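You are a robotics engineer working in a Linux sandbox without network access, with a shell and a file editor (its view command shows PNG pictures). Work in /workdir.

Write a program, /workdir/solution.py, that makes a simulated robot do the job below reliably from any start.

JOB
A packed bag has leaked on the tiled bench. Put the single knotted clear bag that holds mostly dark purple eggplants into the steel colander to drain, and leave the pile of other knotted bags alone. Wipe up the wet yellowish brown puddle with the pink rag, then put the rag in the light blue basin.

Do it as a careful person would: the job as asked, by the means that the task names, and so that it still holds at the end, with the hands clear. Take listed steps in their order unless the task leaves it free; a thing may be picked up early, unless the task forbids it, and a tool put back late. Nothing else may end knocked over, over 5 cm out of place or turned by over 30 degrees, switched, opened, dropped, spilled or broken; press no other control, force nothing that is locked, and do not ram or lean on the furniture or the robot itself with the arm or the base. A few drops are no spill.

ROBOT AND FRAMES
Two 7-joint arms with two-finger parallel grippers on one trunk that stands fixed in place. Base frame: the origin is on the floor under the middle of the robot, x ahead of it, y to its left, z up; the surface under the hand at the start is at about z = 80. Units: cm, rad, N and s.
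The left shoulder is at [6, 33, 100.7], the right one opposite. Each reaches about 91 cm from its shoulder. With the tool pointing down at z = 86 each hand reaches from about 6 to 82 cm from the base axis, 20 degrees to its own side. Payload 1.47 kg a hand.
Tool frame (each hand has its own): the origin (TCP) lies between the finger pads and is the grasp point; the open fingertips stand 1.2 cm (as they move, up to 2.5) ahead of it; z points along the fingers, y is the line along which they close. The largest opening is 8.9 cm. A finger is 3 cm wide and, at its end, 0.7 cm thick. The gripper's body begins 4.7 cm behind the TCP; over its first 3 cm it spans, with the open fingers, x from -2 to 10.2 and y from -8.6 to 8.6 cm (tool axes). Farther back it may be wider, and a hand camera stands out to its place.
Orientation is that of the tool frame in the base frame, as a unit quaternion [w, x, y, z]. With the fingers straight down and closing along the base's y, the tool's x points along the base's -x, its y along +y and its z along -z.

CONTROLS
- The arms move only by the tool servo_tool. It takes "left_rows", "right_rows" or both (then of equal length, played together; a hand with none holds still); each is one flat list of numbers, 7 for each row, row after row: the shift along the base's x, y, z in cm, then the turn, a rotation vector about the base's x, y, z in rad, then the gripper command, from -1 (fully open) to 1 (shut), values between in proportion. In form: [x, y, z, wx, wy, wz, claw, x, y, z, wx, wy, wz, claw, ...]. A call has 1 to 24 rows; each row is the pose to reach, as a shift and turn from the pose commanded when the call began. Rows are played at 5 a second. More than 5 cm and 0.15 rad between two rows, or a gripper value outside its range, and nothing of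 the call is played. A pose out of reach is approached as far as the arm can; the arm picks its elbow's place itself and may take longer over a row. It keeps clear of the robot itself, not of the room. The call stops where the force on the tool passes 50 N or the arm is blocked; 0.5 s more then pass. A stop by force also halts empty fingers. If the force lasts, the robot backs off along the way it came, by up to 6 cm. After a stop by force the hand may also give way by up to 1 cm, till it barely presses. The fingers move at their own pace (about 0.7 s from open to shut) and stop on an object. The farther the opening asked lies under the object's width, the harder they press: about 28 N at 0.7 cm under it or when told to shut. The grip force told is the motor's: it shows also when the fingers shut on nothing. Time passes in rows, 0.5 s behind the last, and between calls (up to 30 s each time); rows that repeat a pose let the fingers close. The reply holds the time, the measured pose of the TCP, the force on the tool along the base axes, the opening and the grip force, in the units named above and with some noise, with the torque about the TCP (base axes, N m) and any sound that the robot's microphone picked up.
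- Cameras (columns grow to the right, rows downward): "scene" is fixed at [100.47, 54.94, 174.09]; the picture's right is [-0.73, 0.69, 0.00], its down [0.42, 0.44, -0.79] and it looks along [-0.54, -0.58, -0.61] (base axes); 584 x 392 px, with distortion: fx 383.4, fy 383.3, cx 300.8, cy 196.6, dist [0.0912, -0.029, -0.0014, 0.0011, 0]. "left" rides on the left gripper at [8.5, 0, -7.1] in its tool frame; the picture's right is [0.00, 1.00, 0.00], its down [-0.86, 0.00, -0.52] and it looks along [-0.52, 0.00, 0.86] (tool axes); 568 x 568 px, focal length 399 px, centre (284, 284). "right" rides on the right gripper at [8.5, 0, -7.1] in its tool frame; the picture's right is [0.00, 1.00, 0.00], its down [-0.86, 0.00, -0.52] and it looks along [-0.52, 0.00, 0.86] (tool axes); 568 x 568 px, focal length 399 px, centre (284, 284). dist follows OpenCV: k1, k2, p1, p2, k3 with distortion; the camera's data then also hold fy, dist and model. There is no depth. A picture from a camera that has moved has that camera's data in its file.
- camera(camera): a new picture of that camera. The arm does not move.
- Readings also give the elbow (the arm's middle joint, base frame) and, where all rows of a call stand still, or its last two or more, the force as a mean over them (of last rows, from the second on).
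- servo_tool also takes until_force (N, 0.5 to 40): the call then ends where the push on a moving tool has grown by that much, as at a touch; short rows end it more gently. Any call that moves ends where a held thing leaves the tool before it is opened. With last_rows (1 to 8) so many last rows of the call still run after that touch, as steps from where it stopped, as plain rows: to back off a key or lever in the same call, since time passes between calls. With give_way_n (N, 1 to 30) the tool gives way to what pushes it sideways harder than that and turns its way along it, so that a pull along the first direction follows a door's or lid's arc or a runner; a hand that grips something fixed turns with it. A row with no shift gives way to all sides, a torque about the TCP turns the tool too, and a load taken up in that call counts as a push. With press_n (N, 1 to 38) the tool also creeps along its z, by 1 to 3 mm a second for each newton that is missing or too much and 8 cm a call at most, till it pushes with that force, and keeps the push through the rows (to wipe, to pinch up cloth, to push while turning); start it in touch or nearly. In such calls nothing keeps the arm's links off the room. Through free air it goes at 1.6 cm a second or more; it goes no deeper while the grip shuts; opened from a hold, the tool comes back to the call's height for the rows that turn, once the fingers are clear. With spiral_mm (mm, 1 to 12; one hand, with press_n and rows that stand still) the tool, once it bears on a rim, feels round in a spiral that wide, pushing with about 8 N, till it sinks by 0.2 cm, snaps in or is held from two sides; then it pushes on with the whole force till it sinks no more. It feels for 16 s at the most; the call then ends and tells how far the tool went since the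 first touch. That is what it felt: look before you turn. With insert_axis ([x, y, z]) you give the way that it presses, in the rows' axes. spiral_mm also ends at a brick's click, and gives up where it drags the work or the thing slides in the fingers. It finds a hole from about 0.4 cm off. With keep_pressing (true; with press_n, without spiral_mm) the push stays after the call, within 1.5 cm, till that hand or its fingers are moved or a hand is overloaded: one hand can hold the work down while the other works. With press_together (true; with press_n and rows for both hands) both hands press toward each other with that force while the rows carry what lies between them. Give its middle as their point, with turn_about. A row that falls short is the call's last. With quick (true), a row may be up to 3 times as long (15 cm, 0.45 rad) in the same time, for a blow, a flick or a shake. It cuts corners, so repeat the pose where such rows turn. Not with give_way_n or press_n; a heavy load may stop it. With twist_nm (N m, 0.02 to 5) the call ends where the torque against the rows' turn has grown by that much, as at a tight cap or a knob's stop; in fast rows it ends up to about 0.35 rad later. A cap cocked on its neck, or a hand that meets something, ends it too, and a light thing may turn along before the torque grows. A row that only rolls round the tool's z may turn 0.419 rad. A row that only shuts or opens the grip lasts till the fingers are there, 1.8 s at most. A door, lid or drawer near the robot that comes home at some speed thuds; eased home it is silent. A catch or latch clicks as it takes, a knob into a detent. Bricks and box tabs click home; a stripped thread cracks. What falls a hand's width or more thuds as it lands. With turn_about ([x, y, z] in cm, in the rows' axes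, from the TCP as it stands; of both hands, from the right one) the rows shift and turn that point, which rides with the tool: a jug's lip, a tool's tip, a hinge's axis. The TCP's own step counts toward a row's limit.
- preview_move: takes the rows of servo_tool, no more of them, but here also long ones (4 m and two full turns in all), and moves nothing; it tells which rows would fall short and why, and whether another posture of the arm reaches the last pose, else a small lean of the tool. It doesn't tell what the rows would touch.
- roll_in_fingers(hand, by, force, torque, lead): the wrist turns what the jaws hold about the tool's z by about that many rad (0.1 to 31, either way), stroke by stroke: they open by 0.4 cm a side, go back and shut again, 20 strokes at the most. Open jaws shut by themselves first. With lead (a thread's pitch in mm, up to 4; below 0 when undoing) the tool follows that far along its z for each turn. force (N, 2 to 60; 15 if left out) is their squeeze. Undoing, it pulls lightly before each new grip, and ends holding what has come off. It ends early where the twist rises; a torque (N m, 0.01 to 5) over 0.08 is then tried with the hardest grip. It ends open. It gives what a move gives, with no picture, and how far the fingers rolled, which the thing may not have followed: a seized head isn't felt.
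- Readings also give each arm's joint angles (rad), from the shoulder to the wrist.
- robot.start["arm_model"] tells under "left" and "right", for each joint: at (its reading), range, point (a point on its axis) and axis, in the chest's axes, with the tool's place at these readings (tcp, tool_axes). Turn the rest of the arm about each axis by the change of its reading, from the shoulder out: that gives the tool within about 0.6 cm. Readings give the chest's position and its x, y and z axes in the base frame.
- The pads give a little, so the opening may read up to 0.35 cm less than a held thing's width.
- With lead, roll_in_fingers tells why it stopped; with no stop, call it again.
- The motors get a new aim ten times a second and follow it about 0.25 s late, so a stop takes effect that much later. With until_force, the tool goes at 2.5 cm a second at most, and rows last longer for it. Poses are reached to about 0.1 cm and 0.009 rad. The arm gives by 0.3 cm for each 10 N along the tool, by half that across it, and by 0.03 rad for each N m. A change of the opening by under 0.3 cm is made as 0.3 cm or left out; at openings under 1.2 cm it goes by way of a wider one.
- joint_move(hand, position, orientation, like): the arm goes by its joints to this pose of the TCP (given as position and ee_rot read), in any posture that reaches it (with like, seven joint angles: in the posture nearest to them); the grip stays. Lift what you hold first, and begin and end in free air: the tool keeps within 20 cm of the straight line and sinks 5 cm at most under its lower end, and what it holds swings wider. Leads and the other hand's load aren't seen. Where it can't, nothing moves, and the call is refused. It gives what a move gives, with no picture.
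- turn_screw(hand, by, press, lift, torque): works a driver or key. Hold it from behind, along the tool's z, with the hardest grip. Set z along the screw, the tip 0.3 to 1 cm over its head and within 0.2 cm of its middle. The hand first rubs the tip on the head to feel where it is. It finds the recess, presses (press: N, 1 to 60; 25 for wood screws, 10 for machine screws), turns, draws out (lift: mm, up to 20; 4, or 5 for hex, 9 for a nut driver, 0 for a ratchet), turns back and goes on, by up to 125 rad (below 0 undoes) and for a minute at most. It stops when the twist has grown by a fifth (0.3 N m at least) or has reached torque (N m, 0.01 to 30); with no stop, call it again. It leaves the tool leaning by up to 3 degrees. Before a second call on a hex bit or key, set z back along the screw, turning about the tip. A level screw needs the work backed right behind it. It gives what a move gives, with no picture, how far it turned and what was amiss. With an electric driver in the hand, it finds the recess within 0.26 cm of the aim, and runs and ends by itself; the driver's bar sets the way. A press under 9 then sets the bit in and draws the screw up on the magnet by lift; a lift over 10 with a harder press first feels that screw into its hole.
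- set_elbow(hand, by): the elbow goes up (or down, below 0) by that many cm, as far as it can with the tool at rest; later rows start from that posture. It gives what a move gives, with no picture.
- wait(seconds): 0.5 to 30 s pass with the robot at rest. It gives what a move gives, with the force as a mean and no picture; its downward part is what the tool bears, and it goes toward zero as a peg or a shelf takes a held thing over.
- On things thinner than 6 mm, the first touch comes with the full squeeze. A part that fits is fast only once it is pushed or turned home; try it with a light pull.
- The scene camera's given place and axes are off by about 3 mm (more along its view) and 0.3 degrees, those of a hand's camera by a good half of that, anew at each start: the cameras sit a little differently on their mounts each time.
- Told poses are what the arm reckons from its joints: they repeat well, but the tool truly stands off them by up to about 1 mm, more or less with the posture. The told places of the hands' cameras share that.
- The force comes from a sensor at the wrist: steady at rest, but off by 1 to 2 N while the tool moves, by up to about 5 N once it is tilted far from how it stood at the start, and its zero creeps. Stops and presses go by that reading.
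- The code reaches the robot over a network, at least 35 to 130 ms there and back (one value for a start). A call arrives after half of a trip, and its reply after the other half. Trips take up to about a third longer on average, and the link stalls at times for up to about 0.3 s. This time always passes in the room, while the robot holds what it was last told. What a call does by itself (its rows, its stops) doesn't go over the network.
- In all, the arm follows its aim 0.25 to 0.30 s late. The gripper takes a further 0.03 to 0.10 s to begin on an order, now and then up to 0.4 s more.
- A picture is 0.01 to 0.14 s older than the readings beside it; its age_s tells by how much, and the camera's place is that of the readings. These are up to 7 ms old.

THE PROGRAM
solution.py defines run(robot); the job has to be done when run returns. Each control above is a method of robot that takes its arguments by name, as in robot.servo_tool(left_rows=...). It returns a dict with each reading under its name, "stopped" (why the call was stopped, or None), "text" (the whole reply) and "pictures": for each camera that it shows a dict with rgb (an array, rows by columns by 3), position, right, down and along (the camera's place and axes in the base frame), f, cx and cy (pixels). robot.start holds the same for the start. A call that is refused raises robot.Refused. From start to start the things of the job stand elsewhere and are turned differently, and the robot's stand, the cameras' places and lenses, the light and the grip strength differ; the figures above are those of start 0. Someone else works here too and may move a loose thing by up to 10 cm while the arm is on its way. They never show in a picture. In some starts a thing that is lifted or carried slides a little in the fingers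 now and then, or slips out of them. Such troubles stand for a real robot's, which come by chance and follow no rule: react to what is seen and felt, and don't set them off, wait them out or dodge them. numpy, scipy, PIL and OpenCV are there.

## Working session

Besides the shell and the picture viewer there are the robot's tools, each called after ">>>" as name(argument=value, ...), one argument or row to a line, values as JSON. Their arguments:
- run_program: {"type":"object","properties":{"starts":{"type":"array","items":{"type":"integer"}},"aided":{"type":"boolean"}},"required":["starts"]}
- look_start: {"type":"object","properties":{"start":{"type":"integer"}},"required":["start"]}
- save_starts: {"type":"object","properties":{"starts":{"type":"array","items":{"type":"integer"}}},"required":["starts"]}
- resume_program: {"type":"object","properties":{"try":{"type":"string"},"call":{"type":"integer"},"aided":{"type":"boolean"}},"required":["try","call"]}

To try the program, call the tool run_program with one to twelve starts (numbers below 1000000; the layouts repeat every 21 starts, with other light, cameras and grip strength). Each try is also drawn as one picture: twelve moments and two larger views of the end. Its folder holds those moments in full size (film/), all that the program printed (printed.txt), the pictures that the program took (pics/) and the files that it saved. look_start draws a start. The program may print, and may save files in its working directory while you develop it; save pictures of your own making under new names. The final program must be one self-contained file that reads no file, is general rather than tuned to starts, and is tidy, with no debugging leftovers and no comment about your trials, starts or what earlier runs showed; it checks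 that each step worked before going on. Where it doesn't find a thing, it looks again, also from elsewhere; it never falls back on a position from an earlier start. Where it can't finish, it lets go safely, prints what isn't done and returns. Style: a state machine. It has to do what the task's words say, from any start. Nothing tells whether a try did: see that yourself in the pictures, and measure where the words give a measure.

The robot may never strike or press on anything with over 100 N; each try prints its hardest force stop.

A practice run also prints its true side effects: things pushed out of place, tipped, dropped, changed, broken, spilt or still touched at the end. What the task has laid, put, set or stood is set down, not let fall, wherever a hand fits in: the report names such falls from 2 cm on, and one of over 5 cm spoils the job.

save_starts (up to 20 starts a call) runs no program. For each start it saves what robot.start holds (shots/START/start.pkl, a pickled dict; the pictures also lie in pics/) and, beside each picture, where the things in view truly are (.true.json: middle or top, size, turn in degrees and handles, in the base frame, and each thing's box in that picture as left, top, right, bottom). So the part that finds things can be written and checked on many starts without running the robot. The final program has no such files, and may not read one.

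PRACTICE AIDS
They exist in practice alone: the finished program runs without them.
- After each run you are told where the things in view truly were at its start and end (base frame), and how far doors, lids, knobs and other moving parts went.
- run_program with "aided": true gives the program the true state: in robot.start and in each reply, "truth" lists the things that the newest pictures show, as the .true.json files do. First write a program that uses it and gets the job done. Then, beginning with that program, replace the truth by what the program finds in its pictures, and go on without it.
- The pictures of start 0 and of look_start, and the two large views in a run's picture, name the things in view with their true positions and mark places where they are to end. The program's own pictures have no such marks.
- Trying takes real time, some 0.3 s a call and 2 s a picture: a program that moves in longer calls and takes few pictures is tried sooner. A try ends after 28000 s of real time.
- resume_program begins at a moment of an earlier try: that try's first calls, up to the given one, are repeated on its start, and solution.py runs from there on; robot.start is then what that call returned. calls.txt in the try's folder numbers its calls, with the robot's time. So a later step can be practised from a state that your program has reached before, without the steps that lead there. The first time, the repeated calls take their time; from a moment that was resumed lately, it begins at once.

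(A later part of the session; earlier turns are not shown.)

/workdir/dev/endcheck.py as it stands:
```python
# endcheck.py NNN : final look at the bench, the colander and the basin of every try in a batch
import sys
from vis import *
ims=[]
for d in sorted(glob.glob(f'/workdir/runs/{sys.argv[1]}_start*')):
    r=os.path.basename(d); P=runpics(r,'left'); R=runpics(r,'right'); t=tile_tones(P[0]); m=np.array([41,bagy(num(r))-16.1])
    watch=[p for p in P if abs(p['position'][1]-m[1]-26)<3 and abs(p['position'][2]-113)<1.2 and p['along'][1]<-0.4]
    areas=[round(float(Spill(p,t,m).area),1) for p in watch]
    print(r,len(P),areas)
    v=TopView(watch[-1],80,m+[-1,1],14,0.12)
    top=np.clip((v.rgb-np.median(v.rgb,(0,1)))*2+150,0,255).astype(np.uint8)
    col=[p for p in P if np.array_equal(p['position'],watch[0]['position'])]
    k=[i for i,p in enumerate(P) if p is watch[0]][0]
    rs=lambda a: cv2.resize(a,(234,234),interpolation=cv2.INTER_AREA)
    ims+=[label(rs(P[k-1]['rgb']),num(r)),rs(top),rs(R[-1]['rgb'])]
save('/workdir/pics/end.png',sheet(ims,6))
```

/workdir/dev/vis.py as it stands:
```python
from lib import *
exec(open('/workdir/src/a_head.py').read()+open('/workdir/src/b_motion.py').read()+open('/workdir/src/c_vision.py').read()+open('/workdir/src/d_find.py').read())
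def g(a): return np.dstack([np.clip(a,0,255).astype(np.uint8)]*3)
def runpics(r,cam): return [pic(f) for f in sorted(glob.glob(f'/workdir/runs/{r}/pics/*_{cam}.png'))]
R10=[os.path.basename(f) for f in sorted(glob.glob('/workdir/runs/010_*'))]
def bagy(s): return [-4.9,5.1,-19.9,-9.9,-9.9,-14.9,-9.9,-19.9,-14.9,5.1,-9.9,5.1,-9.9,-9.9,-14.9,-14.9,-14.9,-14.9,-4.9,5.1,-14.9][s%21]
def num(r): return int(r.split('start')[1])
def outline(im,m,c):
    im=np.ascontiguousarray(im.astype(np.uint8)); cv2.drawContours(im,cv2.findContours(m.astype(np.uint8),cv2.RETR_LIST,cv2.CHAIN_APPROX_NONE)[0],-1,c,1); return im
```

>>> run_program(
  starts=[2100,4201,6303,8405,10506,12607,14708,16818,18919,420009],
)

```text
start 2100: the program ran to its end; ended at 225 s after 97 calls; force stops 0; side effects: none; picture: runs/019_start2100/film.png
truly, at the start (base frame, cm): knotted bag middle [37.8, -4.9, 83.4], turned -89.0 degrees; colander middle [36.0, 27.8, 86.2], turned -16.0 degrees; pink rag middle [86.5, -47.9, 80.9], its own corners [[79.8, -44.4, 80.1], [80.3, -53.7, 80.1], [94.8, -50.4, 80.1], [93.6, -41.1, 80.1]], 46% lying open; small basin middle [48.1, -58.3, 86.0], turned -89.0 degrees; knotted bag middle [32.2, -12.0, 83.9], turned -82.0 degrees
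truly, at the end (base frame, cm): knotted bag middle [36.1, 28.3, 84.6]; colander middle [36.0, 27.8, 86.2], turned -16.0 degrees; pink rag middle [49.0, -58.9, 82.5], its own corners [[43.1, -60.0, 81.7], [44.9, -59.8, 80.9], [51.7, -58.9, 80.9], [49.1, -53.8, 81.3]], 19% lying open; small basin middle [48.1, -58.3, 86.0], turned -89.0 degrees; dotted cloth middle [48.0, -56.3, 80.5], its own corners [[62.8, -42.8, 80.1], [64.0, -72.1, 80.1], [32.8, -72.9, 80.1], [32.5, -40.9, 80.1]], 85% lying open
The job is done.

start 4201: the program ran to its end; ended at 217 s after 97 calls; force stops 0; side effects: none; picture: runs/019_start4201/film.png
truly, at the start (base frame, cm): knotted bag middle [37.8, 5.1, 83.4], turned -89.0 degrees; colander middle [49.9, 49.3, 86.2], turned 77.0 degrees; pink rag middle [86.5, -37.9, 80.9], its own corners [[79.8, -34.4, 80.1], [80.3, -43.7, 80.1], [94.8, -40.4, 80.1], [93.6, -31.1, 80.1]], 46% lying open; small basin middle [41.6, -38.6, 86.0], turned -177.0 degrees; knotted bag middle [32.2, -2.0, 83.9], turned -82.0 degrees; dotted cloth middle [43.7, -38.4, 80.5], its own corners [[57.7, -52.8, 80.1], [28.3, -55.0, 80.1], [26.5, -23.7, 80.1], [58.6, -22.2, 80.1]], 86% lying open
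truly, at the end (base frame, cm): knotted bag middle [49.9, 49.4, 84.6]; colander middle [49.9, 49.3, 86.2], turned 77.0 degrees; pink rag middle [41.3, -38.0, 82.6], its own corners [[37.5, -40.7, 81.3], [38.4, -41.2, 81.1], [43.8, -37.3, 80.6], [41.5, -33.6, 81.6]], 19% lying open; small basin middle [41.6, -38.6, 86.0], turned -177.0 degrees; dotted cloth middle [43.7, -38.4, 80.5], its own corners [[57.7, -52.8, 80.1], [28.3, -55.0, 80.1], [26.4, -23.8, 80.1], [58.8, -22.2, 80.1]], 87% lying open
The job is done.

start 6303: the program ran to its end; ended at 215 s after 97 calls; force stops 0; side effects: none; picture: runs/019_start6303/film.png
truly, at the start (base frame, cm): knotted bag middle [37.8, -9.9, 83.4], turned -89.0 degrees; colander middle [45.3, 25.9, 86.2], turned 86.0 degrees; pink rag middle [86.5, -52.9, 80.9], its own corners [[79.8, -49.3, 80.1], [80.3, -58.7, 80.1], [94.8, -55.4, 80.1], [93.6, -46.1, 80.1]], 46% lying open; small basin middle [51.7, -49.1, 86.0], turned 116.0 degrees; knotted bag middle [32.2, -17.0, 83.9], turned -82.0 degrees
truly, at the end (base frame, cm): knotted bag middle [45.4, 25.9, 84.6]; colander middle [45.3, 25.9, 86.2], turned 86.0 degrees; pink rag middle [51.5, -47.7, 82.8], its own corners [[47.4, -52.5, 81.8], [49.8, -49.4, 80.5], [53.7, -46.4, 81.3], [52.7, -47.0, 80.8]], 19% lying open; small basin middle [51.7, -49.1, 86.0], turned 116.0 degrees; dotted cloth middle [52.6, -50.9, 80.6], its own corners [[44.9, -69.2, 80.1], [31.3, -43.4, 80.1], [59.4, -29.3, 80.1], [71.5, -58.3, 82.3]], 84% lying open
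The job is done.

start 8405: the program ran to its end; ended at 221 s after 98 calls; force stops 0; side effects: none; picture: runs/019_start8405/film.png
truly, at the start (base frame, cm): knotted bag middle [37.8, -14.9, 83.4], turned -89.0 degrees; colander middle [34.6, 18.2, 86.2], turned 72.0 degrees; pink rag middle [86.5, -57.9, 80.9], its own corners [[79.8, -54.3, 80.1], [80.3, -63.7, 80.1], [94.8, -60.4, 80.1], [93.6, -51.1, 80.1]], 46% lying open; small basin middle [39.2, -63.2, 86.0], turned -79.0 degrees; dotted cloth middle [38.7, -61.1, 80.5], its own corners [[50.8, -45.5, 80.1], [57.3, -74.0, 80.1], [26.7, -80.3, 80.1], [20.5, -48.4, 79.7]], 87% lying open; knotted bag middle [32.2, -22.0, 83.9], turned -82.0 degrees
truly, at the end (base frame, cm): knotted bag middle [34.3, 19.1, 84.6]; colander middle [34.6, 18.2, 86.2], turned 73.0 degrees; pink rag middle [40.0, -62.7, 82.4], its own corners [[34.1, -65.4, 81.9], [37.1, -63.7, 80.5], [42.5, -62.1, 80.8], [41.5, -63.0, 81.0]], 19% lying open; small basin middle [39.2, -63.2, 86.0], turned -79.0 degrees; dotted cloth middle [38.7, -61.1, 80.5], its own corners [[50.8, -45.5, 80.1], [57.3, -74.0, 80.1], [26.7, -80.3, 80.1], [20.5, -48.4, 79.7]], 87% lying open
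The job is done.

start 10506: the program ran to its end; ended at 223 s after 96 calls; force stops 0; side effects: none; picture: runs/019_start10506/film.png
truly, at the start (base frame, cm): knotted bag middle [37.8, -9.9, 83.4], turned -89.0 degrees; colander middle [41.1, 26.6, 86.2], turned -166.0 degrees; pink rag middle [86.5, -52.9, 80.9], its own corners [[79.8, -49.4, 80.1], [80.3, -58.7, 80.1], [94.8, -55.4, 80.1], [93.6, -46.1, 80.1]], 46% lying open; small basin middle [31.2, -58.5, 86.0], turned -77.0 degrees; knotted bag middle [32.2, -17.0, 83.9], turned -82.0 degrees
truly, at the end (base frame, cm): knotted bag middle [41.1, 26.6, 84.6]; colander middle [41.1, 26.6, 86.2], turned -166.0 degrees; pink rag middle [31.4, -57.3, 82.5], its own corners [[25.6, -57.3, 82.1], [27.7, -57.9, 80.9], [35.2, -58.1, 81.1], [32.7, -56.1, 80.6]], 20% lying open; small basin middle [31.2, -58.5, 86.0], turned -77.0 degrees; dotted cloth middle [30.8, -56.4, 79.5], its own corners [[41.6, -40.2, 80.1], [49.6, -68.7, 80.1], [18.9, -75.3, 80.1], [15.7, -44.7, 74.2]], 80% lying open
The job is done.

start 12607: the program ran to its end; ended at 214 s after 96 calls; force stops 0; side effects: none; picture: runs/019_start12607/film.png
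truly, at the start (base frame, cm): knotted bag middle [37.8, -19.9, 83.4], turned -89.0 degrees; colander middle [51.4, 25.8, 86.2], turned 7.0 degrees; pink rag middle [86.5, -62.9, 80.9], its own corners [[79.8, -59.4, 80.1], [80.3, -68.7, 80.1], [94.8, -65.4, 80.1], [93.6, -56.1, 80.1]], 46% lying open; small basin middle [43.1, -68.6, 86.0], turned 57.0 degrees; knotted bag middle [32.2, -27.0, 83.9], turned -82.0 degrees
truly, at the end (base frame, cm): knotted bag middle [51.4, 25.2, 84.6]; colander middle [51.4, 25.8, 86.2], turned 7.0 degrees; pink rag middle [42.7, -69.1, 82.4], its own corners [[37.7, -66.9, 82.2], [42.7, -73.3, 81.4], [47.7, -71.2, 81.8], [42.8, -69.4, 80.7]], 22% lying open; small basin middle [43.1, -68.6, 86.0], turned 57.0 degrees; dotted cloth middle [42.0, -70.4, 80.5], its own corners [[22.2, -73.0, 80.1], [37.7, -48.3, 80.1], [64.0, -65.2, 80.1], [46.1, -92.1, 80.1]], 86% lying open
truly, parts that move: zero screw turns from -150 (shut) to 150 (open) degrees: 0 at the start, 0 to 0 on the way, 0 at the end
The job is done.

start 14708: the program ran to its end; ended at 213 s after 96 calls; force stops 0; side effects: none; picture: runs/019_start14708/film.png
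truly, at the start (base frame, cm): knotted bag middle [37.8, -14.9, 83.4], turned -89.0 degrees; colander middle [42.5, 15.1, 86.2], turned 61.0 degrees; pink rag middle [86.5, -57.9, 80.9], its own corners [[79.8, -54.4, 80.1], [80.3, -63.7, 80.1], [94.8, -60.4, 80.1], [93.6, -51.1, 80.1]], 46% lying open; small basin middle [48.3, -54.8, 86.0], turned -167.0 degrees; knotted bag middle [32.2, -22.0, 83.9], turned -82.0 degrees; dotted cloth middle [50.3, -54.3, 80.5], its own corners [[66.5, -66.0, 80.1], [38.0, -73.2, 80.1], [30.9, -42.8, 80.1], [62.2, -35.8, 80.1]], 86% lying open
truly, at the end (base frame, cm): knotted bag middle [42.5, 15.5, 84.6]; colander middle [42.5, 15.1, 86.2], turned 61.0 degrees; pink rag middle [48.5, -55.3, 82.4], its own corners [[43.4, -54.9, 81.5], [45.1, -57.0, 81.0], [52.1, -53.3, 81.1], [48.5, -54.4, 80.6]], 19% lying open; small basin middle [48.3, -54.8, 86.0], turned -167.0 degrees; dotted cloth middle [50.4, -54.2, 80.4], its own corners [[66.5, -66.0, 80.1], [38.0, -73.2, 80.1], [30.6, -42.9, 80.1], [62.9, -35.7, 80.1]], 88% lying open
The job is done.

start 16818: the program ran to its end; ended at 225 s after 97 calls; force stops 0; side effects: none; picture: runs/019_start16818/film.png
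truly, at the start (base frame, cm): knotted bag middle [37.8, -4.9, 83.4], turned -89.0 degrees; colander middle [38.2, 31.8, 86.2], turned -90.0 degrees; pink rag middle [86.5, -47.9, 80.9], its own corners [[79.8, -44.4, 80.1], [80.3, -53.7, 80.1], [94.8, -50.4, 80.1], [93.6, -41.1, 80.1]], 46% lying open; small basin middle [51.5, -49.7, 86.0], turned 159.0 degrees; knotted bag middle [32.2, -12.0, 83.9], turned -82.0 degrees
truly, at the end (base frame, cm): knotted bag middle [38.3, 32.1, 84.6]; colander middle [38.2, 31.8, 86.2], turned -90.0 degrees; pink rag middle [52.2, -49.8, 82.5], its own corners [[46.4, -52.4, 82.2], [48.5, -51.8, 81.0], [53.3, -48.4, 80.6], [52.2, -47.2, 80.6]], 18% lying open; small basin middle [51.5, -49.7, 86.0], turned 159.0 degrees; dotted cloth middle [53.3, -50.4, 80.6], its own corners [[60.4, -69.1, 80.1], [32.8, -59.5, 80.1], [43.5, -30.0, 80.1], [72.4, -41.7, 81.3]], 84% lying open
The job is done.

start 18919: the program ran to its end; ended at 218 s after 97 calls; force stops 0; side effects: none; picture: runs/019_start18919/film.png
truly, at the start (base frame, cm): knotted bag middle [37.8, 5.1, 83.4], turned -89.0 degrees; colander middle [43.9, 46.6, 86.2], turned 100.0 degrees; pink rag middle [86.5, -37.9, 80.9], its own corners [[79.8, -34.4, 80.1], [80.3, -43.7, 80.1], [94.8, -40.4, 80.1], [93.6, -31.1, 80.1]], 46% lying open; small basin middle [52.1, -46.8, 86.0], turned -174.0 degrees; knotted bag middle [32.2, -2.0, 83.9], turned -82.0 degrees
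truly, at the end (base frame, cm): knotted bag middle [43.7, 47.3, 84.6]; colander middle [43.9, 46.6, 86.2], turned 100.0 degrees; pink rag middle [52.5, -46.6, 82.6], its own corners [[47.7, -47.6, 81.2], [49.0, -48.7, 80.9], [53.9, -44.6, 80.6], [54.0, -44.3, 80.5]], 19% lying open; small basin middle [52.1, -46.8, 86.0], turned -174.0 degrees; dotted cloth middle [54.0, -46.6, 80.6], its own corners [[68.6, -59.9, 80.3], [39.7, -63.9, 80.1], [36.3, -32.8, 80.1], [68.1, -29.9, 80.1]], 84% lying open
The job is done.

start 420009: the program ran to its end; ended at 219 s after 97 calls; force stops 0; side effects: none; picture: runs/019_start420009/film.png
truly, at the start (base frame, cm): knotted bag middle [37.8, 5.1, 83.4], turned -89.0 degrees; colander middle [42.8, 46.9, 86.2], turned -90.0 degrees; pink rag middle [86.5, -37.9, 80.9], its own corners [[79.8, -34.4, 80.1], [80.3, -43.7, 80.1], [94.8, -40.4, 80.1], [93.6, -31.1, 80.1]], 46% lying open; small basin middle [39.6, -43.9, 86.0], turned 113.0 degrees; knotted bag middle [32.2, -2.0, 83.9], turned -82.0 degrees; dotted cloth middle [40.5, -45.8, 80.5], its own corners [[31.7, -63.7, 80.1], [20.0, -36.8, 79.0], [48.5, -24.7, 80.1], [60.8, -54.5, 80.1]], 87% lying open
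truly, at the end (base frame, cm): knotted bag middle [42.9, 47.3, 84.6]; colander middle [42.8, 46.9, 86.2], turned -90.0 degrees; pink rag middle [40.4, -43.2, 82.7], its own corners [[34.9, -44.7, 81.3], [36.5, -46.0, 80.9], [42.7, -41.7, 80.9], [41.4, -41.3, 80.7]], 20% lying open; small basin middle [39.6, -43.9, 86.0], turned 113.0 degrees; dotted cloth middle [40.5, -45.8, 80.5], its own corners [[31.7, -63.7, 80.1], [20.0, -36.8, 79.0], [48.5, -24.7, 80.1], [60.8, -54.5, 80.1]], 87% lying open
truly, parts that move: scale needle turns from -60 (shut) to 410 (open) degrees: -0 at the start, -0 to -0 on the way, -0 at the end
The job is done.
```

```bash
cd /workdir; md5sum solution.py runs/019_start*/solution.py runs/018_start*/solution.py | cut -c1-32 | sort | uniq -c; cd dev; timeout 550 python endcheck.py 019
```

```text
     23 7cd1d0191f9022adc70b9b7ddd262f4d
019_start10506 11 [88.3, 1.5, 0.0, 0.0]
019_start12607 11 [82.0, 0.0, 0.0, 0.0]
019_start14708 11 [84.8, 0.0, 0.0, 0.0]
019_start16818 11 [85.5, 2.2, 0.0, 0.0]
019_start18919 11 [84.8, 0.0, 0.0, 0.0]
019_start2100 11 [85.0, 7.1, 0.0, 0.0]
019_start420009 11 [89.0, 1.1, 0.0, 0.0]
019_start4201 11 [84.5, 14.3, 0.0, 0.0]
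019_start6303 11 [85.9, 0.7, 0.0, 0.0]
019_start8405 11 [87.1, 39.5, 0.0, 0.0]
```

View /workdir/pics/end.png

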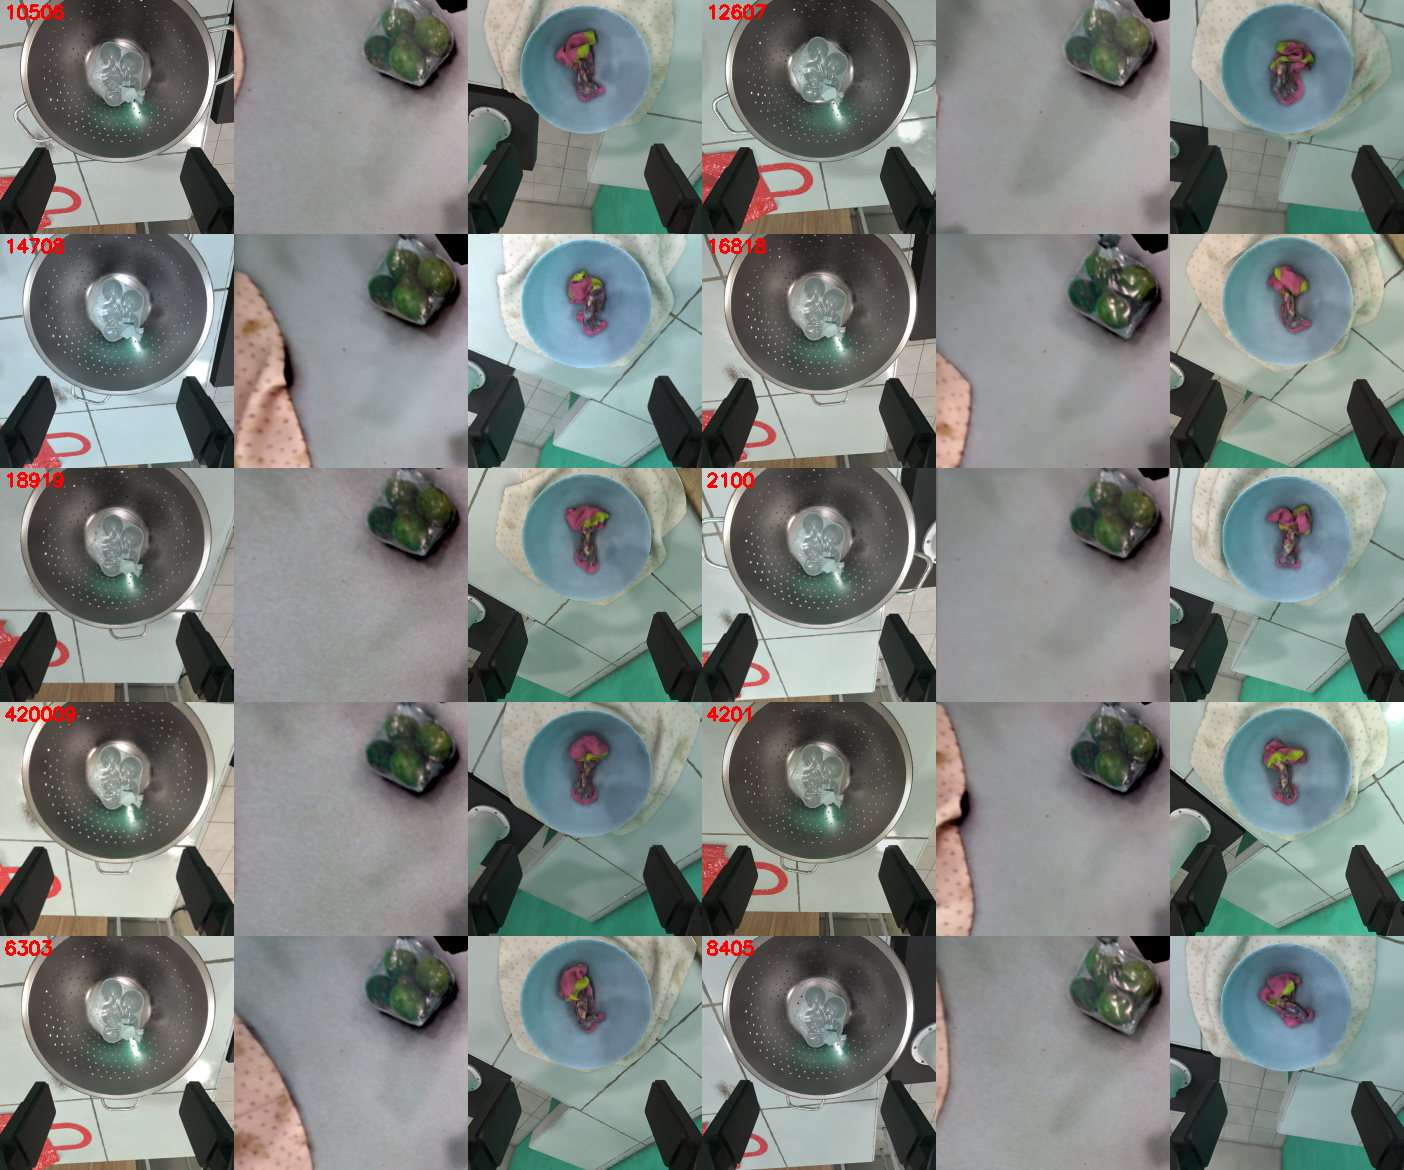

